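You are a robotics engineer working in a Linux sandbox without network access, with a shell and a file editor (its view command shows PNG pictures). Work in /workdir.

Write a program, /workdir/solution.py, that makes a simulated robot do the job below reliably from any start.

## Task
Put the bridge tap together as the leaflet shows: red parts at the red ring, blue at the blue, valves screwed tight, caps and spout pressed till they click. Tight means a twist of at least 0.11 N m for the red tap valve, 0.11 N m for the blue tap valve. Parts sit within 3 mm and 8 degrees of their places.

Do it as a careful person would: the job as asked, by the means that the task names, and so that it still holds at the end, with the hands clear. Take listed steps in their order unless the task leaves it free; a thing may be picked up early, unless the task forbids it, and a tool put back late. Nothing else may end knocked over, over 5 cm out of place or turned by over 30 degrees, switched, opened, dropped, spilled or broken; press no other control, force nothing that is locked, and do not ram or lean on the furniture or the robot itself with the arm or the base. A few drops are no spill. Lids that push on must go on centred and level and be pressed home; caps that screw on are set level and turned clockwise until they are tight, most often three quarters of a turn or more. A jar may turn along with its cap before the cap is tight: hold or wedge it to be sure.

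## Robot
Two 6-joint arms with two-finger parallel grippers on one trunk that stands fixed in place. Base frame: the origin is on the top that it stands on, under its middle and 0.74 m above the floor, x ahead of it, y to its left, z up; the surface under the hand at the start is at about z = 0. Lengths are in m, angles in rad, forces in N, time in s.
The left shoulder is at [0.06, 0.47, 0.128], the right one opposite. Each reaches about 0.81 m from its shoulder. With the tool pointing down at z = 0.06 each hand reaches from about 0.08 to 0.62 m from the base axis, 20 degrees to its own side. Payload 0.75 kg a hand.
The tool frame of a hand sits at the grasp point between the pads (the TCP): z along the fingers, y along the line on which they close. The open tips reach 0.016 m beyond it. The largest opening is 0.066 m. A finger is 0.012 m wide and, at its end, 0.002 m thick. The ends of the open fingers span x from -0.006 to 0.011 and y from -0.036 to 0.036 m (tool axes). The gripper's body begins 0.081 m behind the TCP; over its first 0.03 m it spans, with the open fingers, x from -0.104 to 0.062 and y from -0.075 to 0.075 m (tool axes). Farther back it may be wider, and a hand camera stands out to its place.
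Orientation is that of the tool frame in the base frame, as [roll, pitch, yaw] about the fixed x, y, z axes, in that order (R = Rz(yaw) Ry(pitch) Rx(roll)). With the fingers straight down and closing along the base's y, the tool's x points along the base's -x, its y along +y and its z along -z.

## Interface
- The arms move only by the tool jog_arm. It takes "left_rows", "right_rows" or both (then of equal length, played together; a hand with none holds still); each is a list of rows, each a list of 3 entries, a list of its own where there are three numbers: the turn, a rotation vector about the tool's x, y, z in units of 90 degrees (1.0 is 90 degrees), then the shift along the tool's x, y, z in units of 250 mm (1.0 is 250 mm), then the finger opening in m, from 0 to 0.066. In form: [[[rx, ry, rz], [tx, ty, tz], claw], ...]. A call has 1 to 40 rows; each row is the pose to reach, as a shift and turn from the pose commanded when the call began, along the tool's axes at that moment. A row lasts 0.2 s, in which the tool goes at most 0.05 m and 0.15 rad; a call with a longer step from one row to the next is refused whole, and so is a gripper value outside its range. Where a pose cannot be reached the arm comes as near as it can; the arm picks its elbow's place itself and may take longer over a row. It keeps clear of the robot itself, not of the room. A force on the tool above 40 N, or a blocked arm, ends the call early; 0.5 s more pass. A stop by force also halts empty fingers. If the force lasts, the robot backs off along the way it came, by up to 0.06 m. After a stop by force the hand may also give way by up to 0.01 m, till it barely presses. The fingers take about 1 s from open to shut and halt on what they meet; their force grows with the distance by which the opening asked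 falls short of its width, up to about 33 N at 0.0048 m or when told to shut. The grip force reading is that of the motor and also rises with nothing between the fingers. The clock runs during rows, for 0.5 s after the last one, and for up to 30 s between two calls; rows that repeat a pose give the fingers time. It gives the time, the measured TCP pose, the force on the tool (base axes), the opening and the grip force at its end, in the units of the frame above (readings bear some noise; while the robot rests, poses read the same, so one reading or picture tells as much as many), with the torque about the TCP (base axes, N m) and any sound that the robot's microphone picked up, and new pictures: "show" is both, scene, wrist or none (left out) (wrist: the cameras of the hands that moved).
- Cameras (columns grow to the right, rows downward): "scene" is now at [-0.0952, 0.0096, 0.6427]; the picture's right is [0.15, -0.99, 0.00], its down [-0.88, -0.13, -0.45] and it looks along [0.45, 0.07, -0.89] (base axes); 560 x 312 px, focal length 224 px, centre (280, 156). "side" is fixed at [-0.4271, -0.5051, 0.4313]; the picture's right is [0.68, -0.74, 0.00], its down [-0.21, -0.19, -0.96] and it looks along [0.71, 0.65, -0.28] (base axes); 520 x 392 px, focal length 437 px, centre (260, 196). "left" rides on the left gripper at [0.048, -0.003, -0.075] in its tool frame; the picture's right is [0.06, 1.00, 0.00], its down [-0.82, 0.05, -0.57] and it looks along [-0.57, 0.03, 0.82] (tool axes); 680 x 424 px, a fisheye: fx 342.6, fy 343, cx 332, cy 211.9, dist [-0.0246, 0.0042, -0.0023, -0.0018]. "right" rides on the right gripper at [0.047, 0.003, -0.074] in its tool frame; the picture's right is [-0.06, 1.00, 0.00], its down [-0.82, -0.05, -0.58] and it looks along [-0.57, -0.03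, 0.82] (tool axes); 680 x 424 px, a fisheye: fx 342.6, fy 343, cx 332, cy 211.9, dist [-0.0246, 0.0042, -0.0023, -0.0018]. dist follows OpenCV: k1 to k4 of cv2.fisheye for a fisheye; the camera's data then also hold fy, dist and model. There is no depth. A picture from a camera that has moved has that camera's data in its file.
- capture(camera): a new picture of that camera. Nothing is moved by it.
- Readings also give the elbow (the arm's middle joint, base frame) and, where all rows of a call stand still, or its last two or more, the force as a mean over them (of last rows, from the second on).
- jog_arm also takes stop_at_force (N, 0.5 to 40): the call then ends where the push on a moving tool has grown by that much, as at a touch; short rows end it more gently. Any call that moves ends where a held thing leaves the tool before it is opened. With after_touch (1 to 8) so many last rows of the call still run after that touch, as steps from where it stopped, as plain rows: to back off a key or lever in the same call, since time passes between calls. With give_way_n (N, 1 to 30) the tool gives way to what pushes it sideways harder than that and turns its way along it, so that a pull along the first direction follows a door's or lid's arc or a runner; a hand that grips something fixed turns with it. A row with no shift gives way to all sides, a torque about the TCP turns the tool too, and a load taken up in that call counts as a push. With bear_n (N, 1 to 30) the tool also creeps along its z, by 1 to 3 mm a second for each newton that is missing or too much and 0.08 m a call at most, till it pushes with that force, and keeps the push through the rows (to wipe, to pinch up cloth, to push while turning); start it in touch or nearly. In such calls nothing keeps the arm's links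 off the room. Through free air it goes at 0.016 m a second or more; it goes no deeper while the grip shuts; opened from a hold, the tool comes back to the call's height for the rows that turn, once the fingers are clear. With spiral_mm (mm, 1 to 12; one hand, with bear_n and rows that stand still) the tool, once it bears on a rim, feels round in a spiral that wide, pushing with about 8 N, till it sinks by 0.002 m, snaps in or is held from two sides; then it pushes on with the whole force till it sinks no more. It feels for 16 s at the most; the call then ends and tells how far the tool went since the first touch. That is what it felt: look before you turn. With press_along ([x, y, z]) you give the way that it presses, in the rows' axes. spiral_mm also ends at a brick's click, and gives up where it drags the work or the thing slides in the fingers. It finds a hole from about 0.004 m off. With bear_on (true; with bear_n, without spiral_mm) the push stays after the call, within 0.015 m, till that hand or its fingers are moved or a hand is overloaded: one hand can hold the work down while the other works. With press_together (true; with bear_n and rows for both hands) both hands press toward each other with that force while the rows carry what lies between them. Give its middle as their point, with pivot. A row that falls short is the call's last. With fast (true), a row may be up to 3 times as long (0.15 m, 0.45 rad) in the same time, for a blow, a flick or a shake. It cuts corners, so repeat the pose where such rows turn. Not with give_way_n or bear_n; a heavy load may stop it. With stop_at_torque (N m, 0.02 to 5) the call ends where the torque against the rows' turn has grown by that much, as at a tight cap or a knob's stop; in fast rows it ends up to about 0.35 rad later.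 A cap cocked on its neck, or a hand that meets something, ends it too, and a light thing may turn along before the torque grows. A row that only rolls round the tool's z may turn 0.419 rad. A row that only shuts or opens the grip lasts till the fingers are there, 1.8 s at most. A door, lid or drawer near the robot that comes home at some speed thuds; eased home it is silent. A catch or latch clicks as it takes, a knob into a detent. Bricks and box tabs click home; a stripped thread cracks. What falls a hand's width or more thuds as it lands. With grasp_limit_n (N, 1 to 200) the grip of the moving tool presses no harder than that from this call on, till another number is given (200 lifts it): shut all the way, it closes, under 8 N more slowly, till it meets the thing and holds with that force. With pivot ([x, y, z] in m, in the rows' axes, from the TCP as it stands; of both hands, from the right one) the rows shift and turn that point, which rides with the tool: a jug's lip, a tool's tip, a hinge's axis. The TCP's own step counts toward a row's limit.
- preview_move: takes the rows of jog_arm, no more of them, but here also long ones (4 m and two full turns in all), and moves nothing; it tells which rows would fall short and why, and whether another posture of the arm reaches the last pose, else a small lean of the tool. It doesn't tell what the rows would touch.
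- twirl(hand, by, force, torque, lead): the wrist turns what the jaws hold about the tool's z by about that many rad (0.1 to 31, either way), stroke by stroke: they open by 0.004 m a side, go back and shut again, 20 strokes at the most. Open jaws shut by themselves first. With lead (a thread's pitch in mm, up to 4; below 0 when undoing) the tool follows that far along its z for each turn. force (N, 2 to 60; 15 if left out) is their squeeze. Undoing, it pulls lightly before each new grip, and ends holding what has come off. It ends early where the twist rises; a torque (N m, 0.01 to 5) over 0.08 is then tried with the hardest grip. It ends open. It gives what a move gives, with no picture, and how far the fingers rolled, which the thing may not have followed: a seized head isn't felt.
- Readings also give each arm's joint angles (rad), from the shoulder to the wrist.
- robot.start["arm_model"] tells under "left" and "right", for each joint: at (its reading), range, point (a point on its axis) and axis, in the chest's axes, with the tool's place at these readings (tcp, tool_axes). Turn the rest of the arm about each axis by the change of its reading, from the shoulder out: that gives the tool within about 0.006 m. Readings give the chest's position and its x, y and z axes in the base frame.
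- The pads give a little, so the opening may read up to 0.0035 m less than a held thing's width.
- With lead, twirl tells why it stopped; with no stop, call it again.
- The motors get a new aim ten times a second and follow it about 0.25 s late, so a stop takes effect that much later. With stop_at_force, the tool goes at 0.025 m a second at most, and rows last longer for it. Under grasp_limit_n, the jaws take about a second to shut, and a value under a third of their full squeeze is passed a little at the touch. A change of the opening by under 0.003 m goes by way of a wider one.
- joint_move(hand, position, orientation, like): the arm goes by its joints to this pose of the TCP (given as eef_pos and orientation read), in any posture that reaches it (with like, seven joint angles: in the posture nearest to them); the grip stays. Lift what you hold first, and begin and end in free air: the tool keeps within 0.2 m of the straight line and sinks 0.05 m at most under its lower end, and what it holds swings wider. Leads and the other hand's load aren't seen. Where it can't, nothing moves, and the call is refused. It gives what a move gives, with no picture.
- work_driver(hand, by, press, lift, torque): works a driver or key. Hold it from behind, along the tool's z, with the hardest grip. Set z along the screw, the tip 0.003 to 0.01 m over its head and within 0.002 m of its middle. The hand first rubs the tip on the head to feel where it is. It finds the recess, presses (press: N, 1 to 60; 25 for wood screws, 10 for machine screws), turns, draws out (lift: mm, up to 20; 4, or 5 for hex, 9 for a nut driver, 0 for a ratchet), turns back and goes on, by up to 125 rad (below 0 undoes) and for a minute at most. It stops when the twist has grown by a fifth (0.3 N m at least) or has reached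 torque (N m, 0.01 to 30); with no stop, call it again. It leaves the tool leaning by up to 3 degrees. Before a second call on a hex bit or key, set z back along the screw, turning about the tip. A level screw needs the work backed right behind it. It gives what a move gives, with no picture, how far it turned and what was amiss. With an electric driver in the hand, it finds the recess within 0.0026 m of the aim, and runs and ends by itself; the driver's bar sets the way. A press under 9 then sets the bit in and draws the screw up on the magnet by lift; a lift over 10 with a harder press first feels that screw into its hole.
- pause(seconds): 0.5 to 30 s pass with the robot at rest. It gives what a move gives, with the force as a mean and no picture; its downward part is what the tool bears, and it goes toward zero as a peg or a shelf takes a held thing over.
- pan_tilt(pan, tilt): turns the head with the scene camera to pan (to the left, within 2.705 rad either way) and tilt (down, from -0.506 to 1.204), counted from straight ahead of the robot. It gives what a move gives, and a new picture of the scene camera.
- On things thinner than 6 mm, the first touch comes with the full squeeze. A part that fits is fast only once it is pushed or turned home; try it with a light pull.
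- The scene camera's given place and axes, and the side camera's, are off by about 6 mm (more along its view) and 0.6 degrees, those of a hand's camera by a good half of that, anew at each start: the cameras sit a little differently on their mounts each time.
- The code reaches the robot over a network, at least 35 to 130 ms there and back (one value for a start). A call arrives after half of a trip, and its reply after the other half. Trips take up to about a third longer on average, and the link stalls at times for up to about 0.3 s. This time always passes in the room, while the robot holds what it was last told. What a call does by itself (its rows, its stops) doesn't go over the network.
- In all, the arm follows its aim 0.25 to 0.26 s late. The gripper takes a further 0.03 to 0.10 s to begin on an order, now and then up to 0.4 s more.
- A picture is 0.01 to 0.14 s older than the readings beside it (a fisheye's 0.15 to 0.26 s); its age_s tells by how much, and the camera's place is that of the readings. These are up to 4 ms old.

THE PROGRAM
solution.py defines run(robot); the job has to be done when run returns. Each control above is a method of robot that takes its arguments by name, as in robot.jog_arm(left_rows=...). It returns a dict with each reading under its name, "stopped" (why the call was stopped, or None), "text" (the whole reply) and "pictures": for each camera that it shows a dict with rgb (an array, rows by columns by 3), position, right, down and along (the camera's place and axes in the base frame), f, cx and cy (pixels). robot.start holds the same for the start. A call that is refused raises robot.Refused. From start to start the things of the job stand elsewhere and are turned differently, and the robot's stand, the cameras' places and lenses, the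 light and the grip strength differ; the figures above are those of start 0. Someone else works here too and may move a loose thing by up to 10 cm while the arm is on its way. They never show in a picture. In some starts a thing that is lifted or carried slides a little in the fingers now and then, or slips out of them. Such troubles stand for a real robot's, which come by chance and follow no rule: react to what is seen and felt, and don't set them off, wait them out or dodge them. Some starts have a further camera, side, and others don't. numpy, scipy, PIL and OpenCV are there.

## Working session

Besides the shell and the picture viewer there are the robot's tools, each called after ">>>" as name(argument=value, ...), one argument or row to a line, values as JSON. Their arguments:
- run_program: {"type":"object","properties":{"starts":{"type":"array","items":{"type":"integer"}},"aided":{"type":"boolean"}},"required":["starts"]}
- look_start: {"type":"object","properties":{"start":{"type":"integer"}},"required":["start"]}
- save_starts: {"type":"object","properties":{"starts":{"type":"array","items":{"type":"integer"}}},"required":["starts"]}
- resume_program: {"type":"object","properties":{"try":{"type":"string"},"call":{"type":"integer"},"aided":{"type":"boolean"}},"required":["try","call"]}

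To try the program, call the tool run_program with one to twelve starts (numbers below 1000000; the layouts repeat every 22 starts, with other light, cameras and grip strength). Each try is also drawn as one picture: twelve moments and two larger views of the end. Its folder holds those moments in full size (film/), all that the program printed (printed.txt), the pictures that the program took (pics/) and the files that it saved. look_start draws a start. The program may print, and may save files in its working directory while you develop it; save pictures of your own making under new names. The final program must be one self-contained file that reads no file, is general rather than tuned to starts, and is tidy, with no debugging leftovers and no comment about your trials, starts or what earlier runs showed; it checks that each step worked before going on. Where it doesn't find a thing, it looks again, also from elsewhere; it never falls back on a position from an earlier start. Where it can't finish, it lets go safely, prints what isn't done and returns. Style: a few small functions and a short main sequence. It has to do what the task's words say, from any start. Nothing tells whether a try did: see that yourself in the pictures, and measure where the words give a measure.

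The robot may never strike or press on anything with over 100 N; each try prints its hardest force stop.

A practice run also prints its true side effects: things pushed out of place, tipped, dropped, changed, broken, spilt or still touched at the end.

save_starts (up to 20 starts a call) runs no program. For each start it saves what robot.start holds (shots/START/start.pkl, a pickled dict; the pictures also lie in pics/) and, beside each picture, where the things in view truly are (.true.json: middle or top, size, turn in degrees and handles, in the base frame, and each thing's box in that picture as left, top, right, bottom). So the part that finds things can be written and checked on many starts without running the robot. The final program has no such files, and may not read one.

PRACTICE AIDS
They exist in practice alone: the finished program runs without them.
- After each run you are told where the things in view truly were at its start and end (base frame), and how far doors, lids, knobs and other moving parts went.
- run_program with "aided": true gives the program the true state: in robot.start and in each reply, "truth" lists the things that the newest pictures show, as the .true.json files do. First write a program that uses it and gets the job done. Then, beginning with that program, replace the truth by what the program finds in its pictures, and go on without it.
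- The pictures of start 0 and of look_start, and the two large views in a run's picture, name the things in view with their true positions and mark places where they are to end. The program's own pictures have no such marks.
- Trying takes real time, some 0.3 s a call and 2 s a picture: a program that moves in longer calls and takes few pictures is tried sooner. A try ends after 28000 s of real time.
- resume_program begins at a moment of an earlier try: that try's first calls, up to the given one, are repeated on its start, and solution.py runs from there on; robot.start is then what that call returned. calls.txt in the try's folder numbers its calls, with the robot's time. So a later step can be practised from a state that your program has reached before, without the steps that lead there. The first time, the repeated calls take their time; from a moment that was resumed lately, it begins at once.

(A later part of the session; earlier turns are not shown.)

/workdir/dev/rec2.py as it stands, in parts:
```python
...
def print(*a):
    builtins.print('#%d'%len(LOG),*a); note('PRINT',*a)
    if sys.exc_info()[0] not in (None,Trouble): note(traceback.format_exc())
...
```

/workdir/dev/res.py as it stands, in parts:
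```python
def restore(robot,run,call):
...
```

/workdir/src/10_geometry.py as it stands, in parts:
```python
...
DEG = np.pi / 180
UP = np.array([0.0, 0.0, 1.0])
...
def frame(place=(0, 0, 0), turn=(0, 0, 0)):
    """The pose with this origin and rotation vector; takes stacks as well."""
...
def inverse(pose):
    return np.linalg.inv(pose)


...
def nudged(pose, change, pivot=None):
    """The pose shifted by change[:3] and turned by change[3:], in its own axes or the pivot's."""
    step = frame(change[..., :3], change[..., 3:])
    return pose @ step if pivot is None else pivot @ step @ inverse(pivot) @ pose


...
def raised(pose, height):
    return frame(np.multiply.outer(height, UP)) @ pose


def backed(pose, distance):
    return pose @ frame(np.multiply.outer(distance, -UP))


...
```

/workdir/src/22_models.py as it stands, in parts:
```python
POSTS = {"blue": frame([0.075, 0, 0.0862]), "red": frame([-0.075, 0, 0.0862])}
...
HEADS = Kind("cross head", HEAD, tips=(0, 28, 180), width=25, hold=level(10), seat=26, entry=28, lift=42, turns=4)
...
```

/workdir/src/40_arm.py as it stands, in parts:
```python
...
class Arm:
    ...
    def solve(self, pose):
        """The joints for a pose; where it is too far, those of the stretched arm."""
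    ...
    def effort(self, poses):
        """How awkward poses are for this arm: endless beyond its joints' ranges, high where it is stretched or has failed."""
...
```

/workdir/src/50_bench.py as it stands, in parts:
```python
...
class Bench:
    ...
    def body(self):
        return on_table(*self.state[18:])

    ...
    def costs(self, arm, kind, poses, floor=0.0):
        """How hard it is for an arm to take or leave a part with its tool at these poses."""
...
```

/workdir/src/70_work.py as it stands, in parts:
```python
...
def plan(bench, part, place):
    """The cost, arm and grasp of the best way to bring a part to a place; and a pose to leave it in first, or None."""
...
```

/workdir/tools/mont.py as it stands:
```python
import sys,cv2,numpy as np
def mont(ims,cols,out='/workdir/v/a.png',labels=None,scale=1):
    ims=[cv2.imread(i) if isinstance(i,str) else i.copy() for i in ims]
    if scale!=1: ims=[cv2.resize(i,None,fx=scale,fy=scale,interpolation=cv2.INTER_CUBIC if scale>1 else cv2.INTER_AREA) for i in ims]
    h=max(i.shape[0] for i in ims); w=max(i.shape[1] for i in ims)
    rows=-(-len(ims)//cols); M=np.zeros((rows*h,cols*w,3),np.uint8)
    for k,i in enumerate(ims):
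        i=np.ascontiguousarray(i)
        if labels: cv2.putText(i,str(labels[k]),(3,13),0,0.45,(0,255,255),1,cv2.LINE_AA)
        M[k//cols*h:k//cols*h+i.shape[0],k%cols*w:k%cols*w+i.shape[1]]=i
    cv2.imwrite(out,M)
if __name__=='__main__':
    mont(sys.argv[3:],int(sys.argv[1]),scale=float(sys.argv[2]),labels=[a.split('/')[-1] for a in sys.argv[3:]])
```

```bash
cd /workdir; cat src/40_arm.py src/50_bench.py src/60_survey.py
```

```text
# ---------------------------------------------------------------- the arms

UPPER_ARM, FOREARM, HAND, CRANK = 0.30585, 0.3, 0.1997, 0.19595
SHOULDERS = {"left": np.array([0.06, 0.47, 0.128]), "right": np.array([0.06, -0.47, 0.128])}
LOWEST, HIGHEST = np.array([(-2.9, 2.9), (-1.7, 1.17), (0.55, 3.0), (-2.1, 2.1), (0.2, 2.1), (-2.95, 2.95)]).T
PARKED = np.array([0, -0.31, 1.65, 0, 1.8, 0])
OPEN = 0.066


def eased(rows):
    """Shares of a way that takes so many rows at full pace, with a slow start and end."""
    steps = np.r_[0.3, np.ones(int(rows)), 0.5, 0.2, 0.05]
    return np.cumsum(steps) / steps.sum()


class Arm:
    """One arm. Its poses and joints are true ones: the readings with the joints' offsets and the shoulder's shift added."""

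    def __init__(self, robot, name, errors):
        self.robot, self.name, self.reply = robot, name, robot.start
        self.shoulder = SHOULDERS[name]
        self.offsets, self.shift, self.slack, self.trim = errors[:6], errors[6:], np.zeros(3), np.zeros(3)
        self.aim, self.sure, self.goal, self.claw = self.read_pose, False, self.joints, OPEN
        self.given_mount = self.mount = inverse(self.read_pose) @ camera_pose(robot.start["pictures"][name])
        self.load, self.shunned = None, []

    def forward(self, joints):
        waist, lift, bend, twist, pitch, roll = np.moveaxis(joints, -1, 0)
        return (frame(self.shoulder + self.shift) @ about("z", waist) @ about("y", lift + CRANK) @ frame(UPPER_ARM * UP)
                @ about("y", bend - CRANK) @ frame(FOREARM * UP)
                @ about("z", twist) @ about("y", pitch) @ about("z", roll) @ frame(HAND * UP))

    def solve(self, pose):
        """The joints for a pose; where it is too far, those of the stretched arm."""
        wrist = origin(pose) - HAND * pose[..., :3, 2] - self.shoulder - self.shift
        bend = np.arccos(np.clip((length(wrist) ** 2 - UPPER_ARM ** 2 - FOREARM ** 2) / (2 * UPPER_ARM * FOREARM), -1, 1))
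        lift = (np.arctan2(length(wrist[..., :2]), wrist[..., 2])
                - np.arctan2(FOREARM * np.sin(bend), UPPER_ARM + FOREARM * np.cos(bend)))
        hand = about("y", -lift - bend) @ about("z", -bearing(wrist)) @ pose
        return np.stack([bearing(wrist), lift - CRANK, bend + CRANK, bearing(hand[..., 2]), lean(hand),
                         np.arctan2(hand[..., 2, 1], -hand[..., 2, 0])], -1)

    def effort(self, poses):
        """How awkward poses are for this arm: endless beyond its joints' ranges, high where it is stretched or has failed."""
        joints = self.solve(poses)
        _, _, bend, twist, _, roll = np.moveaxis(joints, -1, 0)
        effort = (np.maximum(1.5 - bend, 0) / 0.4) ** 2 + 0.5 * twist ** 2 + 0.05 * roll ** 2
        effort += sum(12 * np.exp(-length(difference(poses, pose) / np.repeat([0.03, 0.4], 3)) ** 2) for pose in self.shunned)
        play = np.minimum(joints - LOWEST, HIGHEST - joints).min(-1)
        return np.where(play > 0, effort + 8 * np.maximum(1 - play / 0.18, 0) ** 2, np.inf)

    def reading(self, what):
        return self.reply[f"{self.name}_{what}"]

    @property
    def read_pose(self):
        return frame(self.reading("eef_pos"), Rotation.from_euler("xyz", self.reading("orientation")).as_rotvec())

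    @property
    def joints(self):
        return self.solve(frame(self.shift) @ self.read_pose) + self.offsets

    @property
    def pose(self):
        return self.forward(self.joints)

    @property
    def lag(self):
        return self.miss(self.forward(self.goal))

    def miss(self, goal):
        """How far the tool, or else the foot of its load, is off where a pose of the tool would have it."""
        return origin((self.pose - goal) @ (self.load.pose if self.load else np.eye(4)))

    def bears(self, force):
        """Whether something under the hand holds it back with more than that force."""
        return self.lag[2] > 0.002 and self.reading("force")[2] > force

    @property
    def cloud(self):
        return hand_cloud(self.claw) if self.load is None else np.r_[hand_cloud(self.load.kind.width), self.load.cloud[::5]]

    @property
    def bulk(self):
        """Points around the hand, its load and the forearm, as far as the other arm has to keep off."""
        waist, lift = self.joints[:2]
        elbow = self.shoulder + apply(about("z", waist) @ about("y", lift + CRANK), UPPER_ARM * UP)
        forearm = polyline([origin(backed(self.pose, HAND)), elbow], 0.02)
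        shell = unit(lattice((-1, -1, -1), (1, 1, 1), 1))[:, None]
        return np.concatenate([*(apply(self.pose, self.cloud[::2]) + 0.025 * shell), *(forearm + 0.065 * shell)])

    def aim_for(self, joints):
        """What to ask for, so that weight and friction leave the arm there; slack is the way each big joint last turned."""
        out = UPPER_ARM * np.sin(joints[1] + CRANK) + FOREARM * np.sin(joints[1] + joints[2])
        sag = 1e-3 * (np.array([0, 43 * out, 8]) - self.slack * (1.2, 31 * out, 7))
        return frame(self.trim - self.shift) @ self.forward(joints - self.offsets - np.r_[sag, 0, 0, 0])

    def follow(self, path, **options):
        """Goes through joint values. Tells whether nothing stopped it."""
        aims = [self.aim]
        for joints in path:
            self.slack = np.clip(self.slack + (joints - self.goal)[:3] / 0.002, -1, 1)
            self.goal = joints
            step = difference(self.aim_for(joints), aims[-1])
            count = int(max(length(step[:3]) / 0.047, length(step[3:]) / 0.145)) + 1
            aims.extend(nudged(aims[-1], np.outer(np.arange(1, count + 1) / count, step)))
        for first in range(0, len(aims) - 1, 40):
            rows = [[(step[3:] / (np.pi / 2)).tolist(), (step[:3] / 0.25).tolist(), float(self.claw)]
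                    for step in difference(np.array(aims[first + 1:first + 41]), aims[first])]
            self.reply = self.robot.jog_arm(**{f"{self.name}_rows": rows}, **options)
            if self.reply["stopped"] or "out of reach" in self.reply["text"]:
                self.aim, self.sure, self.goal, self.trim = self.read_pose, False, self.joints, np.zeros(3)
                return False
        self.aim = aims[-1]
        return True

    def line(self, pose, pace=0.02):
        """Goes straight to a pose, at most pace a row."""
        start = self.forward(self.goal)
        step = difference(pose, start)
        shares = eased(max(length(step[:3]) / pace, length(step[3:]) / 0.1))
        arrived = self.follow(self.solve(nudged(start, np.outer(shares, step))))
        self.check_load()
        if not arrived:
            raise Trouble(f"the {self.name} hand was held up")

    def levelled(self, path):
        """A path of joint values with the wrist turned, as far as it goes, so that the load is not tipped on the way."""
        poses = self.forward(path)
        ups = poses[:, 2, :3]
        wanted = unit(np.linspace(ups[0], ups[-1], len(ups)))
        turns = unit(np.cross(wanted, ups)) * np.arctan2(length(np.cross(wanted, ups)), dot(wanted, ups))[:, None]
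        joints = self.solve(backed(backed(poses, HAND) @ frame(turn=turns), -HAND))
        return np.clip(path + wrapped(joints - path), np.minimum(path, LOWEST), np.maximum(path, HIGHEST))

    def paced(self, corners):
        """Joint values along legs between some, a row apart."""
        path = polyline(corners, 0.05)
        if self.load and self.load.kind is SPOUTS:
            path = self.levelled(path)
        steps = difference(self.forward(path[1:]), self.forward(path[:-1]))
        rows = np.r_[0, np.cumsum(np.maximum(length(steps[:, :3]) / (0.025 if self.load else 0.04), length(steps[:, 3:]) / 0.13))]
        return np.transpose([np.interp(eased(rows[-1]) * rows[-1], rows, joint) for joint in path.T])

    def correct(self, share=0.7):
        """In free air: from the next move on, makes up for what the tool has come to rest beside its goal."""
        self.trim = self.trim - np.multiply(share, self.lag)

    def reset(self):
        """In free air: gives the robot an aim that is known, if it takes one there."""
        self.goal, self.slack, self.trim = self.joints, np.zeros(3), np.zeros(3)
        aim = self.aim_for(self.goal)
        with contextlib.suppress(self.robot.Refused):
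            self.reply = self.robot.joint_move(hand=self.name, position=origin(aim).tolist(), like=list(self.reading("joint angles")),
                                               orientation=Rotation.from_matrix(aim[:3, :3]).as_euler("xyz").tolist())
            self.aim, self.sure = aim, True

    def grip(self, opening):
        self.claw = opening
        self.follow([self.goal])
        return self.reading("grip_width")

    def check_load(self):
        if self.load and self.reading("grip_width") < 0.004:
            lost, self.load = self.load, None
            raise Trouble(f"the {lost.kind.name} has left the fingers")

    def look(self):
        """A new view of the hand's camera, without the fingers."""
        picture = self.robot.capture(camera=self.name)["pictures"][self.name]
        readings = self.solve(frame(self.shift) @ camera_pose(picture) @ inverse(self.given_mount))
        tool = self.forward(readings + self.offsets)
        view = View(picture, tool @ self.mount)
        view.readings, view.tool = readings, tool
        for side in (1, -1):
            corners = view.pixels(apply(tool, (FINGER_COVER + (0, self.reading("grip_width") / 2, 0)) * (1, side, 1)))
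            view.hide(cv2.fillPoly(np.zeros(view.free.shape, np.uint8), [corners.astype(np.int32)], 1))
        return view

    def look_at_load(self, spread):
        """Measures how the load sits in the fingers. Gives the view, without the load."""
        view, shape = self.look(), self.load.kind.shape
        guess, *slid = raised(view.tool @ self.load.pose, -np.arange(0, shape.size / 2 + MM, 0.01))
        fit = best_fit([view], shape, guess, spread, view.tool @ frame(0.01 * UP), slid)
        if fit.quality < SEEN:
            raise Trouble(f"the {self.load.kind.name} does not sit right in the fingers")
        self.load.pose = inverse(view.tool) @ fit.pose
        view.hide(view.painted(shape, fit.pose))
        return view

    def find_mount(self):
        """Measures where the camera sits on the hand by the outline of the open fingers."""
        view = View(self.robot.capture(camera=self.name)["pictures"][self.name], self.given_mount)
        fit = Fit([view], Fingers(self.reading("grip_width")), np.eye(4), (3, 3, 4, 0.3, 0.3, 0.3))
        self.mount = inverse(fit.pose) @ self.given_mount


# ---------------------------------------------------------------- the bench

ARM_BASE = MM * apply(about("z", circle(120)), polyline([(117, 0, 0), (117, 0, 82), (65, 0, 82), (65, 0, 145)], 8)).reshape(-1, 3)
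MAST = MM * np.r_[lattice((-30, -30, 0), (30, 30, 650), 12), lattice((-45, -45, 0), (45, 45, 60), 12)]
ROBOT = np.concatenate([MAST] + [ARM_BASE + shoulder * (1, 1, 0) for shoulder in SHOULDERS.values()])


def on_table(x, y, yaw):
    return frame([x, y, 0], yaw * UP)


def cramp(obstacles, poses, cloud, floor):
    """For each pose, a cost that grows as a hand comes near to the obstacles or the floor, and leaps where it would touch."""
    points = apply(poses, cloud)
    gaps = np.minimum(obstacles.query(points, distance_upper_bound=0.035)[0], points[..., 2] - floor + 0.007)
    room = (gaps - 0.003 - 0.06 * length(cloud[:, ::2] - (0.003, 0.016))).min(-1)
    return 4 * np.maximum(1 - room / 0.009, 0) ** 2 + 20 * (room < 0)


class Bench:
    """The robot and what is known of the table. A Kalman filter holds the arms' errors and the body's place."""

    def __init__(self, robot):
        self.robot = robot
        self.state = np.zeros(21)
        self.doubt = np.diag(np.r_[[0.015, 0.02, 0.02, 0.05, 0.05, 0.05, 0.004, 0.002, 0.005] * 2, 0, 0, 0] ** 2)
        self.arms = [Arm(robot, "left", self.state[:9]), Arm(robot, "right", self.state[9:18])]
        self.tap, self.mounted, self.parts, self.fixtures = BODY, {}, [], {}
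        self.walls, self.body_seen = np.zeros((0, 3)), False
        self.random, self.failures = np.random.default_rng(0), 0

    @property
    def body(self):
        return on_table(*self.state[18:])

    def guess_body(self, pose):
        self.state[18:] = *origin(pose)[:2], bearing(pose[:, 0])
        self.doubt[18:], self.doubt[:, 18:] = 0, 0
        self.doubt[18:, 18:] = np.diag([0.01, 0.01, 0.04]) ** 2

    def learn(self, arm, fit):
        """Takes in a sighting of the body."""
        view, first = fit.views[0], 9 * self.arms.index(arm)
        seen = inverse(view.tool) @ fit.pose

        def mismatch(state):
            tool = frame(state[first + 6:first + 9] - arm.shift) @ arm.forward(view.readings + state[first:first + 6])
            return difference(tool @ seen, on_table(*state[18:]))

        noise = fit.doubt + np.diag(np.repeat([0.7 * MM, 0.25 * DEG], 3) ** 2)
        state = self.state
        for _ in range(3):
            effect = np.transpose([mismatch(state + step) - mismatch(state) for step in 1e-5 * np.eye(21)]) / 1e-5
            gain = self.doubt @ effect.T @ np.linalg.inv(effect @ self.doubt @ effect.T + noise)
            state = self.state - gain @ (mismatch(state) + effect @ (self.state - state))
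        self.state[:] = state
        self.doubt -= gain @ effect @ self.doubt

    def mount(self, step, part=None):
        """Makes a part that is on the body a piece of the tap; the one that was so for this step counts as loose again."""
        if earlier := self.mounted.pop(step, None):
            self.parts.append(dataclasses.replace(earlier, pose=self.body @ earlier.pose))
        if part:
            self.parts.remove(part)
            self.mounted[step] = dataclasses.replace(part, pose=inverse(self.body) @ part.pose)
        tubes = [tube.moved(piece.pose) for piece in self.mounted.values() for tube in piece.kind.shape.tubes]
        self.tap = Shape(BODY.tubes + tubes, BODY.boxes)

    def other(self, arm):
        return self.arms[arm is self.arms[0]]

    def nearest_arm(self, place):
        return min(self.arms, key=lambda arm: length(place - arm.shoulder))

    def obstacles(self, above=0.016, arms=()):
        clouds = [apply(pose, shape.cloud) for shape, pose in {**self.fixtures, self.tap: self.body}.items()]
        points = np.concatenate(clouds + [part.cloud for part in self.parts] + [self.walls, ROBOT] + [arm.bulk for arm in arms])
        return KDTree(points[points[:, 2] > above])

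    def costs(self, arm, kind, poses, floor=0.0):
        """How hard it is for an arm to take or leave a part with its tool at these poses."""
        distinct, index = np.unique(poses.round(6).reshape(-1, 4, 4) + 0, axis=0, return_inverse=True)
        stations = [distinct, raised(distinct, kind.lift), backed(distinct, 0.05)]
        costs = np.mean([arm.effort(station) for station in stations], 0)
        hand, obstacles = hand_cloud(kind.opening), self.obstacles(max(floor + 0.004, 0.016))
        costs[apply(distinct, hand[::7])[..., 2].min(-1) < floor - 0.005] = np.inf
        able = np.isfinite(costs)
        costs[able] += np.max([cramp(obstacles, station[able], hand, floor) for station in stations], 0)
        return costs[index].reshape(poses.shape[:-2])

    def route(self, arm, joints):
        """The shortest of some ways over the things that keeps well clear of them."""
        def exits(end):
            back = arm.solve(backed(arm.forward(end), 0.06))
            return [[end]] + [[end, start, start - np.eye(6)[1] * rise] for start in (end, back) for rise in (0.07, 0.15, 0.3, 0.6)]

        paths = sorted((arm.paced(out + back[::-1]) for out in exits(arm.goal) for back in exits(joints)), key=len)
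        obstacles, cloud, costs = self.obstacles(arms=[self.other(arm)]), arm.cloud, []
        for path in paths:
            poses = arm.forward(polyline(path, 0.03))
            near_end = np.min([length(difference(poses, end) * np.repeat([1, 0.1], 3)) for end in poses[[0, -1]]], 0)
            sunk = raised(poses, -np.minimum(near_end / 4, 0.012))
            costs.append((cramp(obstacles, sunk, cloud, 0.01) * np.minimum(near_end / 0.02, 1)).max() + 0.05 * len(path))
            if min(costs) <= 0.05 * len(path):
                break
        return paths[np.argmin(costs)]

    def go(self, arm, joints):
        for _ in range(3):
            if not arm.sure:
                arm.reset()
            arm.trim = np.zeros(3)
            arrived = arm.follow(self.route(arm, joints))
            arm.check_load()
            if arrived and arm.sure:
                return
        arm.shunned.append(arm.forward(joints))
        raise Trouble(f"the {arm.name} hand does not get where it should")

    def park(self, but=None):
        for arm in self.arms:
            if arm is not but and not arm.load and not np.allclose(arm.goal, PARKED):
                self.go(arm, PARKED)

    def travel(self, arm, pose):
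        self.park(but=arm)
        self.go(arm, arm.solve(pose))

    def look_at(self, arm, place, earlier=(), distance=0.12, slant=0.5):
        """A view of a place by an empty hand, from another side than the earlier views; after failures the choice varies."""
        self.park(but=arm)
        poses = products(pointing(place, circle(20), np.arange(-1, 5) / 4), backed(frame([0.02, 0, 0]), distance + np.arange(4) * 0.035))
        rays, obstacles = origin(poses @ arm.mount) - place, self.obstacles(arms=[self.other(arm)])
        costs = arm.effort(poses) + 2 * cramp(obstacles, raised(poses, -0.01), hand_cloud(OPEN), 0.09)
        costs += length(rays) / 0.03 + ((np.arccos(unit(rays)[:, 2]) - slant) / 0.25) ** 2
        costs += 8 * (obstacles.query(place + np.multiply.outer(np.linspace(0.3, 1, 20), rays))[0].min(0) < 0.018)
        costs += 2 * min(self.failures, 3) * self.random.random(len(poses))
        for view in earlier:
            costs += 25 * np.maximum(1 - length(unit(rays) - unit(origin(view.pose) - place)) / 0.85, 0) ** 2
        if not np.isfinite(costs.min()):
            raise Trouble("a place is out of the hands' sight")
        arm.claw = OPEN
        self.travel(arm, poses[costs.argmin()])
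        return arm.look()

    def look_twice(self, arm, place, *stance):
        first = self.look_at(arm, place, (), *stance)
        return [first, self.look_at(arm, place, [first], *stance)]


# ---------------------------------------------------------------- looking the bench over

def get_ready(bench):
    """Lifts the hands out of the scene camera's view and measures their cameras' mounts."""
    for arm in bench.arms:
        arm.reset()
        arm.follow(arm.paced([arm.goal, arm.goal - 0.15 * np.eye(6)[1], PARKED]))
        arm.find_mount()


def ring_vote(fit):
    """By how many pixels the rings' colours agree with the fitted body's sides."""
    view, vote = fit.views[0], 0
    for (colour, post), other in zip(POSTS.items(), reversed(POSTS)):
        ring = (view.painted(RING, fit.pose @ post) > 0) & (view.free > 0)
        vote += view.tints[colour][ring].sum() - view.tints[other][ring].sum()
    return vote


def measure_body(bench, guess):
    """Both hands look at the body from several sides: that tells its place, its sides and the arms' errors."""
    bench.guess_body(guess)
    vote = 0
    for arm in bench.arms:
        views, sightings = [], 0
        while sightings < 4:
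            if len(views) == 8:
                raise Trouble("the tap's body is not found")
            views.append(bench.look_at(arm, apply(bench.body, 0.07 * UP), views[-3:], 0.11 if sightings else 0.16))
            spread = (6, 6, 6, 1.5, 1.5, 2) if sightings else (10, 10, 10, 3, 3, 3)
            fit = Fit(views[-1:], bench.tap, bench.body, spread, backed(arm.pose, HAND))
            if fit.quality > 0.33:
                bench.learn(arm, fit)
                sightings, vote = sightings + 1, vote + ring_vote(fit)
    if abs(vote) < 100:
        raise Trouble("the rings' colours can't be told")
    bench.state[-1] += np.pi * (vote < 0)
    bench.body_seen = True


def measure_fixture(bench, shape, guess):
    middle = apply(guess, shape.tubes[0].grid.mean((0, 1)))
    return Fit(bench.look_twice(bench.nearest_arm(middle), middle, 0.2), shape, guess, (10, 10, 5, 0.7, 0.7, 2))


def measure_stand(bench, spout):
    """Measures the spout's stand, and whether the spout is on it."""
    stand = measure_fixture(bench, SPOUT_ON_STAND, spout.pose)
    fit = Fit(stand.views, SPOUT, stand.pose, (1, 1, 1, 0.5, 0.5, 2))
    if fit.quality > 0.27:
        spout.pose, bench.fixtures[STAND] = fit.pose, stand.pose
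    else:
        bench.parts.remove(spout)


def spots_left(bench, view):
    """Hides what is known in a view and gives the spots that remain."""
    for shape, pose in [(bench.tap, bench.body)] + [(part.kind.shape, part.pose) for part in bench.parts]:
        view.hide(view.painted(shape, pose), 7)
    return spots_in(view)


def may_lie(bench, part):
    """Whether a part rests on something and takes no other's place."""
    lowest = part.cloud[:, 2].min()
    borne = lowest < 0.02 or bench.obstacles().query(part.cloud)[0].min() < 0.012
    return borne and lowest > -0.009 and all(length(part.middle - other.middle) > 0.015 for other in bench.parts)


def examine(bench, place):
    """Looks at a place from several sides and notes the part that lies there. Gives other spots that show beside it."""
    views, spots, pair = [], [], []
    while not pair and len(views) < 2 + any(length(spot.place - place) < 0.04 for spot in spots):
        views.append(bench.look_at(bench.nearest_arm(place), place, views))
        views[-1].hide(views[-1].painted(BOARD, bench.fixtures[BOARD]), 5)
        new = spots_left(bench, views[-1])
        pair, spots = same_spot(spots, new, place), spots + new
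    if not pair or length((pair[0].place - place)[:2]) > 0.04:
        return pair[:1]
    part = recognise(pair)
    if part and may_lie(bench, part):
        bench.parts.append(part)
    return [spot for spot in spots_left(bench, views[-1]) if part and length(spot.place - place) < 0.08]


def inspect(bench, spots):
    """Examines each spot within reach that no known part accounts for."""
    tried, spots = [], sorted(spots, key=lambda spot: spot.place[1])
    while spots and len(tried) < 40:
        spot = spots.pop(0)
        place = spot.place
        in_reach = place[0] > -0.12 and abs(place[1] - 0.03) < 0.63 and length(place - bench.nearest_arm(place).shoulder) < 0.72
        if in_reach and not any(map(spot.shows, bench.parts)) and all(length(place - other) > 0.015 for other in tried):
            tried.append(place)
            with contextlib.suppress(Trouble):
                spots = examine(bench, place) + spots


def survey(bench):
    """Finds what is new or has moved: roughly by the scene camera, then closely by the hands' cameras."""
    bench.park()
    picture = bench.robot.pan_tilt(pan=0, tilt=1.0)["pictures"]["scene"]
    view = View(picture, camera_pose(picture))
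    feet = view.places(view.grid[::3, ::3][bulky(view)[::3, ::3]], 0)
    bench.walls = (feet[abs(feet[:, 0] - 0.55) < 0.15, None] + lattice((0, 0, 0), (0, 0, 0.27), 0.012)).reshape(-1, 3)
    body = find_fixture(view, bench.tap, 0, bench.body if bench.body_seen else None)
    board = find_fixture(view, BOARD, 0, bench.fixtures.get(BOARD))
    stand = find_fixture(view, SPOUT_ON_STAND, 0.014, bench.fixtures.get(STAND))
    bench.fixtures = {BOARD: board, STAND: stand, **bench.fixtures}
    spout = Part(SPOUTS, "grey", bench.fixtures[STAND] if stand is None else stand)
    if all(part.kind is not SPOUTS for part in [*bench.parts, *bench.mounted.values()]):
        bench.parts.append(spout)
    if body is not None:
        measure_body(bench, body)
    if spout in bench.parts:
        measure_stand(bench, spout)
    if board is not None:
        bench.fixtures[BOARD] = measure_fixture(bench, BOARD, board).pose
    inspect(bench, spots_left(bench, view))


def look_around(bench):
    """Searches with the hands' cameras where the scene camera may not see."""
    spots = []
    for place in [origin(bench.body), *lattice((0.15, -0.25, 0), (0.45, 0.4, 0), 0.3)]:
        for view in bench.look_twice(bench.nearest_arm(place), place, 0.22):
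            spots += [spot for spot in spots_left(bench, view) if length(spot.place - place) < 0.25]
    inspect(bench, spots)


def is_in(pose, seat, kind):
    """Whether a part at that pose has found the way to its seat."""
    miss = origin(pose - seat)
    return length(miss[:2]) < 0.007 and miss[2] < 0.7 * kind.entry and lean(pose) < 10 * DEG


def find(bench, kind, colour, place):
    """The parts that may go to a place: the one that is on it, else the loose ones. If none is known, they are searched for."""
    for search in (None, survey, look_around):
        if search:
            search(bench)
        if parts := [part for part in bench.parts if part.kind is kind and part.colour in (colour, "grey")]:
            return [part for part in parts if length(origin(part.pose - bench.body @ place)[:2]) < 0.015] or parts
    bench.parts = [part for part in bench.parts if part.kind.coloured != kind.coloured]  # it may have been taken for one of these
    raise Trouble(f"no loose {kind.name} is in sight")
```

```bash
cd /workdir; cat dev/rec2.py dev/res.py dev/x24.py tools/o.sh tools/build.sh; cd tools; W=200 ./o.sh 98 392 420 | head -50
```

```text
# ======================= dev harness
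import pickle, builtins, time, traceback, sys
np.set_printoptions(precision=1, suppress=True, linewidth=200)
NPIC={}; LOG=[]; FITS=[]; OUT=open('out.txt','w'); KEEP={}; VIEWS={}; CUR={}
def note(*a): builtins.print(*a,file=OUT,flush=True)
def print(*a):
    builtins.print('#%d'%len(LOG),*a); note('PRINT',*a)
    if sys.exc_info()[0] not in (None,Trouble): note(traceback.format_exc())
def pstr(p): return '%s lean %.1f@%.0f yaw %.1f'%(origin(p)*1e3,lean(p)/DEG,bearing(p[:,2])/DEG,bearing(p[:,0])/DEG)
def dstr(d): return '%s %s'%(d[:3]*1e3,np.degrees(d[3:]))
SKIP=('stops so far','time_s','left_','right_','chest','head pan','left joints','right joints')
class Rec:
    def __init__(s, robot):
        s.r=robot; s.start=robot.start; s.Refused=robot.Refused
        LOG.append(('start',{},robot.start))
    def __getattr__(s,name):
        f=getattr(s.r,name)
        def g(**k):
            if len(LOG)>MAXCALLS: raise KeyboardInterrupt('too many calls')
            out=f(**k)
            for c,p in out.get('pictures',{}).items(): NPIC[c]=NPIC.get(c,0)+1; p['id']='%s%d'%(c[0].upper(),NPIC[c]); p['call']=len(LOG)
            LOG.append((name,k,{**out,'pictures':{c:{a:b for a,b in p.items() if a!='rgb'} for c,p in out.get('pictures',{}).items()}}))
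            h=k.get('hand') or ('left' if 'left_rows' in k else 'right' if 'right_rows' in k else None)
            extra=[l for l in out['text'].split('\n') if not l.startswith(SKIP)] if h else ''
            opts={a:b for a,b in k.items() if not a.endswith('rows') and a not in('position','orientation','like','hand')}
            if h:
                A=CUR['bench'].arms[h=='right']; A.reply=out
                note('  #%d t%.0f'%(len(LOG)-1,out['time_s']),name[:5]*(name!='jog_arm'),h[0],len(k.get(h+'_rows',())),opts or '',origin(A.pose)*1e3,'lag',A.lag*1e3,'F',np.array(out[h+'_force']),'Tz',out[h+'_ft_torque'][2],'w%.1f'%(out[h+'_grip_width']*1e3),extra or '')
            else: note('  #%d'%(len(LOG)-1),name,*[p['id'] for p in out.get('pictures',{}).values()],'heard' in out['text'] and out['text'][out['text'].index('heard'):][:30] or '')
            return out
        return g
_vinit=View.__init__
def vinit(self,picture,pose):
    _vinit(self,picture,pose); VIEWS[picture.get('id')]=({a:b for a,b in picture.items() if a!='rgb'},pose)
View.__init__=vinit
SHAPES={globals()[n]:n for n in 'BODY BOARD VALVE SHROUD HEAD CAP SPOUT SPOUT_ON_STAND'.split()}
TN=dict(VALVE='tap valve',SHROUD='shroud',HEAD='head',CAP='index',SPOUT='spout',BODY='body')
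def truth_near(name,p,call):
    T=[t for t in LOG[call][2].get('truth') or [] if TN.get(name,'?') in t['name']]
    if not T: return ''
    t=min(T,key=lambda t:length(p-t['centre'])); return 'TRUE d%s yaw %s tilt %s z %s'%((p-t['centre'])*1e3,t['yaw'],t['tilt'],t['foot_top_z'][0])
def true_body(call):
    for _,_,o in LOG[call::-1]:
        for t in o.get('truth') or []:
            if 'body' in t['name']: return on_table(*t['centre'][:2],t['yaw']*DEG)
    return np.eye(4)
_finit=Fit.__init__
def finit(self,views,shape,*a,**k):
    _finit(self,views,shape,*a,**k); fr=sys._getframe(1)
    while fr.f_code.co_name.startswith(('<','best_fit')): fr=fr.f_back
    who=fr.f_code.co_name; name=SHAPES.get(shape,'tap'); ids=[v.lens['id'] for v in views]
    FITS.append(dict(ids=ids,label=who+' '+name,q=self.quality,pix=[self.contour(v)[0].astype(np.float32) for v in views],pose=self.pose,cams=[v.pose for v in views],guess=self.guess,pivot=self.pivot,spread=self.spread))
    if who not in('recognise','find_fixture'):
        note('   fit',who,name,*ids,'q%.2f'%self.quality,pstr(self.pose),'chg',dstr(self.change[:6]*self.spread),truth_near(name,apply((true_body(views[-1].lens['call']) if who in('watch','measure') else np.eye(4))@self.pose,shape.middle),views[-1].lens['call']) if name in TN else '')
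Fit.__init__=finit
_likeness=likeness
def likeness(fit,spots):
    e=_likeness(fit,spots); FITS[-1]['e']=e; return e
_recognise=recognise
def recognise(spots):
    height=spots[0].height; views=[s.view for s in spots]; n=len(FITS); p=_recognise(spots); F=sorted([f for f in FITS[n:] if 'e' in f],key=lambda f:-f['e']); last=FITS[-1]; del FITS[n:]; FITS.append(last if 'e' not in last else F[0])
    KEEP.setdefault('rec',[]).append(dict(ids=[v.lens['id'] for v in views],free=[np.packbits(v.free>0) for v in views],spots=[(s.colour,s.pixels.astype(np.int16)) for s in spots],height=height))
    note('   RECOG',*[v.lens['id'] for v in views],spots[0].colour,'h%.0f'%(height*1e3),p and (p.kind.name+' '+pstr(p.pose)+' q%.2f '%FITS[-1]['q']+truth_near(SHAPES[p.kind.shape],p.middle,views[-1].lens['call'])),*['|%s %d q%.2f e%d'%(f['label'][10:],lean(f['pose'])/DEG,f['q'],f['e']) for f in F[:4]])
    return p
def traced(name,show):
    f=globals()[name]
    def g(*a,**k):
        note('==',name,show(*a) if show else ''); return f(*a,**k)
    globals()[name]=g
for n in 'survey look_around examine set_down thread_on sight sight_spout screw_tight measure watch adjust recover'.split(): traced(n,None)
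def pk(p): return (p.kind.name,p.colour,p.pose,p.fast)
def snap(b): return dict(state=b.state.copy(),doubt=b.doubt.copy(),mounted=[(c,pk(p)) for (k,c),p in b.mounted.items()],parts=[pk(p) for p in b.parts],board=b.fixtures.get(BOARD),stand=b.fixtures.get(STAND),walls=b.walls[b.walls[:,2]==0],mount=[a.mount for a in b.arms])
traced('install',lambda b,k,c,p:KEEP.setdefault('check',{}).update({len(LOG)-1:snap(b)}) or '%s %s @%d'%(c,k.name,len(LOG)-1))
traced('take_hold',lambda b,a,p,g:'%s %s %s grasp z%.0f az%.0f tilt%.0f'%(a.name,p.kind.name,pstr(p.pose),g[2,3]*1e3,bearing(g[:,1])/DEG-90,p.kind.tilts[np.abs(p.kind.grasps-g).sum((1,2)).argmin()]/DEG))
_plan=plan
def plan(*a):
    t=time.process_time(); w=_plan(*a); note('   PLAN cost %.1f'%w[0],w[2].name,w[4] is not None and pstr(w[4]),'cpu %.0f'%(time.process_time()-t)); return w
_binit=Bench.__init__
def binit(self,robot): _binit(self,robot); CUR['bench']=self
Bench.__init__=binit
import warnings
warnings.showwarning=lambda m,*a,**k:note('WARN',m,[f.name for f in traceback.extract_stack()][-9:])
MAXCALLS=1300
main=run
def run(robot):
    r=Rec(robot); t=time.process_time()
    try: main(r)
    except BaseException: note(traceback.format_exc()); builtins.print(traceback.format_exc()[-300:])
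    finally:
        note('cpu',time.process_time()-t); B=CUR['bench']; KEEP['state']=B.state; KEEP['mount']=[a.mount for a in B.arms]
        pickle.dump(dict(log=LOG,fits=FITS,views=VIEWS,keep=KEEP),open('log.pkl','wb'))


def restore(robot,run,call):
    import glob
    L=pickle.load(open(glob.glob('/workdir/runs/'+run)[0]+'/log.pkl','rb')); now=robot.start; robot.start=L['log'][0][2]
    b=Bench(robot); robot.start=now; K={k.name:k for k in KINDS}; un=lambda p:Part(K[p[0]],*p[1:])
    if 'check' in L['keep']: S=L['keep']['check'][call]
    else:
        F={f['label']:f['pose'] for f in L['fits'][::-1]}
        S=dict(state=L['keep']['state'],doubt=b.doubt/10+1e-6*np.eye(21),mount=L['keep']['mount'],board=F['measure_fixture BOARD'],stand=F['measure_fixture SPOUT_ON_STAND'],walls=lattice((.53,-.25,0),(.53,.25,0),.012),
               parts=[('spout','grey',F['measure_stand SPOUT'],False)],mounted=[(c,(k.name,c,raised(p@k.seats[0],-.006*(k is VALVES)),True)) for k,c,p in STEPS[:8]])
    b.state[:]=S['state']; b.doubt=S['doubt']; b.body_seen=True; b.fixtures={BOARD:S['board'],STAND:S['stand']}; b.parts=list(map(un,S['parts']))
    b.walls=(S['walls'][:,None]+lattice((0,0,0),(0,0,.27),.012)).reshape(-1,3); b.mounted={(K[p[0]],c):un(p) for c,p in S['mounted']}; b.mount(None)
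    for a,m in zip(b.arms,S['mount']):
        a.mount=m; a.reply=now; a.goal=a.joints; a.aim=a.read_pose
        if length(a.goal-PARKED)<.1: a.goal=PARKED
    return b
def main(robot):
    def gap(F):
        log=pickle.load(open('/workdir/runs/'+F[0]+'/log.pkl','rb'))['log']; o=[o for _,_,o in log[:F[1]+1] if 'left_eef_pos' in o][-1]
        return sum(length(np.subtract(o[k],robot.start[k])) for k in('left_eef_pos','right_eef_pos'))
    bench=restore(robot,*min(FROM,key=gap))
    for step in STEPS[len(bench.mounted):]: install(bench,*step)
    bench.park()
FROM=[('023_start64',412),('023_start44',392),('023_start45',383),('023_start47',380)]; MAXCALLS=150
#!/bin/bash
# o.sh START FROMCALL TOCALL [grep -v pattern]
d=$(ls -d /workdir/runs/*_start$1 | tail -1); python3 - "$d/out.txt" "$2" "$3" "${4:-}" <<'P' | cut -c1-${W:-260}
import sys,re
n=0
for l in open(sys.argv[1]):
    m=re.match(r' +#(\d+)',l)
    if m: n=int(m[1])
    if int(sys.argv[2])<=n<=int(sys.argv[3]) and not re.match(r' +#\d+ capture \S+ *$',l) and not (sys.argv[4] and re.search(sys.argv[4],l) and "['" not in l and '["' not in l):
        print(re.sub(r' +',' ',l.rstrip()).replace('[ ','[').replace(' ]',']'))
P
#!/bin/bash
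cd /workdir; cat src/*.py "$@" > solution.py; python3 -m py_compile solution.py
 fit views_of_tap tap L57 q0.52 [273.7 -24.7 -1.8] lean 0.5@-143 yaw -26.0 chg [-0.5 -0.7 -2.1] [0.1 0.5 -0.5]
 fit views_of_tap tap L58 q0.47 [274.6 -24.9 -1.5] lean 0.3@-151 yaw -25.9 chg [-0.9 -0.4 -1.8] [0.1 0.3 -0.4]
 fit measure SHROUD L57 L58 q0.45 [-74.5 -0.5 88.1] lean 0.3@-11 yaw -105.2 chg [0.4 0.6 1.9] [-0.3 -0. -0.1] TRUE d[0.3 1.3 2.1] yaw -38.0 tilt 0 z 0.086
 fit measure SHROUD L57 L58 q0.47 [-74.5 -1.3 88.1] lean 1.7@77 yaw -103.1 chg [1.1 0.8 1.9] [0. -1.7 1.9] TRUE d[0.1 0.9 2.1] yaw -38.0 tilt 0 z 0.086
== install blue cross head @392
 PLAN cost 11.4 left False cpu 0
 PLAN cost 10.1 left False cpu 0
== take_hold left cross head [220.2 166.8 12.2] lean 0.0@67 yaw 53.7 grasp z23 az-90 tilt20
 #393 t970 l 9 [203.5 178.2 83.4] lag [-1.6 0.2 1.5] F [2.4 -9.3 -0.9] Tz 0.04 w42.7
 fit take_hold HEAD L59 q0.40 [221. 164.8 12.2] lean 0.1@-177 yaw 51.9 chg [0.7 -2. 0.] [0. -0.1 -1.7] TRUE d[-2.1 0.8 3.2] yaw 96.0 tilt 0 z 0.009
 #395 t972 l 5 [212.4 171.2 58.8] lag [-0.4 0.1 0.4] F [0.2 -1.3 5.4] Tz 0.16 w42.7
 #396 t973 l 6 [219.5 166.6 35.1] lag [-0. 0.8 0.2] F [-0.6 -1.5 4.6] Tz 0.07 w42.7
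 #397 t974 l 1 [219.5 167.5 33.6] lag [-0. 1.6 -1.3] F [-1.1 1. 2.4] Tz -0.04 w24.2
 #398 t977 l 10 [220.8 165.5 75.6] lag [1.2 -0.4 -1.3] F [1.2 -1.3 -8.1] Tz -0.02 w24.0
 fit look_at_load HEAD L60 q0.44 [222.3 163.1 53.6] lean 5.1@140 yaw 52.2 chg [1.8 0. 1.1] [-0.2 -4.7 -0.2] TRUE d[-1.3 -0.3 2.5] yaw 96.0 tilt 4 z 0.049
 fit look_at_load HEAD L60 q0.45 [222.4 163.2 53.7] lean 5.4@148 yaw 52.8 chg [1.8 0. 0.9] [-1.2 -5. -0.5] TRUE d[-1.4 -0.3 2.7] yaw 96.0 tilt 4 z 0.049
PRINT Trouble: the cross head can't be put on as it is held.
== recover
== set_down
 #400 t981 l 8 [311. 228.9 58.2] lag [1.2 0.4 0.1] F [-7.2 5.1 -1.] Tz -0.05 w24.0
 #401 t983 l 7 [311. 229.7 39.6] lag [1.2 1.4 0.5] F [0.8 0.3 6.3] Tz -0.08 w23.8
 #402 t985 l 5 [310.8 229.6 36.6] lag [1. 1.3 0.5] F [0.7 -0.2 4.2] Tz -0.08 w23.8
 #403 t986 l 4 [310.8 229.7 35.1] lag [1. 1.3 2.] F [-0.1 1.1 8.8] Tz -0.09 w23.8
 #404 t988 l 5 [311.8 228.6 34.9] lag [2.2 0.1 4.8] F [0.5 0.1 15.9] Tz -0.01 w23.8
 #405 t989 l 1 [310. 229.1 30.8] lag [0.2 0.6 0.7] F [1.3 -0.7 4.8] Tz -0.1 w39.6
 #406 t991 l 8 [304.4 238.7 79.8] lag [1. -1.5 0.7] F [1.6 -1.1 -6.1] Tz 0.04 w39.6
== examine
 #407 t993 l 5 [284.6 266.8 134.9] lag [1.3 -1. 1.8] F [2.1 -0.8 -6.2] Tz 0.02 w65.8
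 #409 t999 l 23 [312.7 178.3 133.1] lag [0.5 -0.7 -0.] F [-5.9 8.6 -2.1] Tz 0.0 w65.8
 RECOG L61 L62 grey h26 cross head [310.3 228.5 14.4] lean 0.0@157 yaw 29.8 q0.40 TRUE d[-2.7 1.5 5.4] yaw 74.0 tilt 0 z 0.009 |HEAD 1 q0.41 e830 |HEAD 1 q0.41 e805 |HEAD 7 q0.40 e594 |HEAD 7 q0.37 e5
== survey
 #411 t1009 l 16 [317.8 472.1 304.8] lag [-0.2 -0.9 1.7] F [8.6 -0.4 5.3] Tz 0.03 w65.8
 #412 pan_tilt S3
== examine
 #413 t1029 l 32 [-96.2 352.6 142.4] lag [1. -1.8 2.4] F [-2.4 -2.9 4.6] Tz 0.02 w65.8
 #415 t1037 l 33 [-164.4 365. 133.3] lag [-1.9 -1.1 2.] F [5.1 1.5 -1.3] Tz 0.02 w65.8
== examine
 #417 t1044 l 26 [-65.7 421.4 131.9] lag [-0. -0.9 0.6] F [-3.4 -0.3 4.2] Tz 0.0 w65.8
 #419 t1048 l 16 [-97.9 357.2 132.] lag [-0.6 -3.3 0.6] F [3.7 4.6 -3.5] Tz 0.06 w65.8
== install blue cross head @420
 PLAN cost 11.4 left False cpu 0
 PLAN cost 10.1 left False cpu 0
== take_hold left cross head [310.3 228.5 14.4] lean 0.0@157 yaw 29.8 grasp z23 az-90 tilt20
```

```bash
cd /workdir/tools; cat lib.py | head -40; cat > h1.py <<'E'
import sys,pickle,glob,types
import numpy as np
np.set_printoptions(precision=1,suppress=True,linewidth=200)
src=''.join(open(f).read() for f in sorted(glob.glob('/workdir/src/*.py')))+'\nimport pickle\n'+open('/workdir/dev/res.py').read()
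exec(src)
def load(run,call):
    L=pickle.load(open(glob.glob('/workdir/runs/'+run)[0]+'/log.pkl','rb'))
    o=[o for _,_,o in L['log'][:call+1] if 'left_eef_pos' in o][-1]
    r=types.SimpleNamespace(start=o)
    return restore(r,run,call),L
if __name__=='__main__':
    b,L=load('030_start98',392)
    place=POSTS['blue']
    for p in [p for p in b.parts if p.kind is HEADS]:
        c,part,arm,grasp,rest=plan(b,p,place); print(c,arm.name)
    b.parts.remove(part)
    for tilt in (0,-2,-4.7,2,4.7):
        lp=nudged(inverse(grasp),np.array([1.8e-3,0,1.1e-3,0,tilt*DEG,0])*(tilt!=0),frame(0.01*UP))
        goals=b.body@place@HEADS.seats@inverse(lp)
        print(tilt,b.costs(arm,HEADS,goals),arm.effort(goals),arm.effort(raised(goals,HEADS.lift)),arm.effort(backed(goals,.05)))
        print(np.round(arm.solve(raised(goals,HEADS.lift)),2).tolist())
E
export OMP_NUM_THREADS=1; python3 h1.py
```

```text
import glob,pickle,sys,os,json
sys.path.insert(0,'/workdir/tools')
exec(compile(''.join(open(f).read() for f in sorted(glob.glob('/workdir/src/*.py'))),'/workdir/solution.py','exec'))
from mont import mont
np.set_printoptions(precision=2,suppress=True,linewidth=190)
def rdir(r): return sorted(glob.glob(f'/workdir/runs/{r}*' if '_' in str(r) else f'/workdir/runs/*_start{r}'))[-1] if not str(r).startswith(('runs','/')) else r
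_L={}
def load(r):
    if r not in _L: _L[r]=pickle.load(open(rdir(r)+'/log.pkl','rb'))
    return _L[r]
def img(r,i):
    F=sorted(glob.glob(f'{rdir(r)}/pics/*_'+dict(L='left',R='right',S='scene')[i[0]]+'.png'),key=lambda f:int(f.split('/')[-1].split('_')[0]))
    return cv2.imread(F[int(i[1:])-1+(dict(L='left',R='right',S='scene')[i[0]] in load(r)['log'][0][2].get('pictures',{}))])
def getview(r,i):
    lens,pose=load(r)['views'][i]; return View({**lens,'rgb':img(r,i)[...,::-1]},pose)
def overlay(im,pix,size=300,pad=15,col=(0,255,0),dots=True):
    if size is None: k=1; lo=np.zeros(2); out=im.copy()
    else:
        p=np.clip(pix,0,im.shape[1::-1]); c=(p.min(0)+p.max(0))/2; h=(p.max(0)-p.min(0)).max()/2+pad; k=size/(2*h); lo=c-h
        out=cv2.warpAffine(im,np.array([[k,0,-lo[0]*k],[0,k,-lo[1]*k]]),(size,size),flags=cv2.INTER_CUBIC)
    if dots:
        for u in (pix-lo)*k: cv2.circle(out,tuple(np.round(u).astype(int)),1,col,-1)
    return out
def pstr(p): return '%s r%s'%((origin(p)*1e3).round(1),np.degrees(Rotation.from_matrix(p[:3,:3]).as_rotvec()).round(1))
def dstr(d): return '%s %s'%((d[:3]*1e3).round(1),np.degrees(d[3:]).round(1))
def bgr(v): return np.ascontiguousarray(v.lens['rgb'][...,::-1])
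def rays(v,pix):
    u=(np.asarray(pix,float)-v.centre)/v.focus; r=length(u); a=np.arctan(r)
    if 'dist' in v.lens:
        for _ in range(8): a=r/v.widening(a)
    return np.concatenate([unit(u)*np.sin(a)[...,None],np.cos(a)[...,None]],-1)@v.pose[:3,:3].T
def flat(v,c,xr,zr,k=10,up=UP,gamma=.7,grid=True):
    c=np.array(c,float); side=unit(np.cross(c-origin(v.pose),up))
    X,Z=np.meshgrid(np.arange(xr[0]*k,xr[1]*k)/k,np.arange(zr[1]*k,zr[0]*k,-1)/k)
    im=sample(bgr(v),v.pixels(c+MM*(X[...,None]*side+Z[...,None]*up)),cv2.INTER_CUBIC); im=(255*(im/255.)**gamma).astype(np.uint8); g=im.copy()
    if not grid: return im
    for x in range(-300,300,5): cv2.line(g,(int((x-xr[0])*k),0),(int((x-xr[0])*k),9999),(0,255,0) if x%10==0 else (200,200,200),1)
    for z in range(-300,300,5):
        cv2.line(g,(0,int((zr[1]-z)*k)),(9999,int((zr[1]-z)*k)),(0,255,0) if z%10==0 else (200,200,200),1)
    im=cv2.addWeighted(im,.75,g,.25,0)
11.419896072233922 left
10.133870904549546 left
0 [2.6 inf inf inf] [ 2. inf inf inf] [3.4 inf inf inf] [2.2 inf inf inf]
[[-1.06, 0.68, 0.77, -0.06, 1.35, 0.17], [-1.2, 1.0, 0.2, 0.37, 1.91, -1.41], [-1.1, 1.04, 0.2, 0.06, 2.25, -2.98], [-0.97, 1.01, 0.2, -0.37, 2.0, 1.69]]
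-2 [ 4. inf inf inf] [2.7 inf inf inf] [6.2 inf inf inf] [3.1 inf inf inf]
[[-1.07, 0.74, 0.65, -0.05, 1.45, 0.16], [-1.19, 0.99, 0.2, 0.33, 1.92, -1.41], [-1.1, 1.03, 0.2, 0.05, 2.23, -2.98], [-0.98, 1.0, 0.2, -0.34, 2.0, 1.69]]
-4.7 [inf inf inf inf] [3.7 inf inf inf] [inf inf inf inf] [6.5 inf inf inf]
[[-1.07, 0.83, 0.47, -0.04, 1.58, 0.16], [-1.17, 0.99, 0.2, 0.28, 1.93, -1.41], [-1.1, 1.02, 0.2, 0.04, 2.19, -2.99], [-1.0, 1.0, 0.2, -0.29, 1.99, 1.69]]
2 [2.1 inf inf inf] [1.7 inf inf inf] [2.8 inf inf inf] [1.8 inf inf inf]
[[-1.06, 0.65, 0.83, -0.07, 1.29, 0.17], [-1.21, 1.0, 0.2, 0.41, 1.91, -1.41], [-1.1, 1.04, 0.2, 0.06, 2.28, -2.98], [-0.96, 1.01, 0.2, -0.41, 2.01, 1.68]]
4.7 [1.5 inf inf inf] [1.2 inf inf inf] [2.1 inf inf inf] [1.2 inf inf inf]
[[-1.06, 0.6, 0.92, -0.08, 1.2, 0.18], [-1.23, 1.01, 0.2, 0.46, 1.9, -1.41], [-1.1, 1.05, 0.2, 0.07, 2.32, -2.97], [-0.95, 1.02, 0.2, -0.46, 2.01, 1.67]]
```

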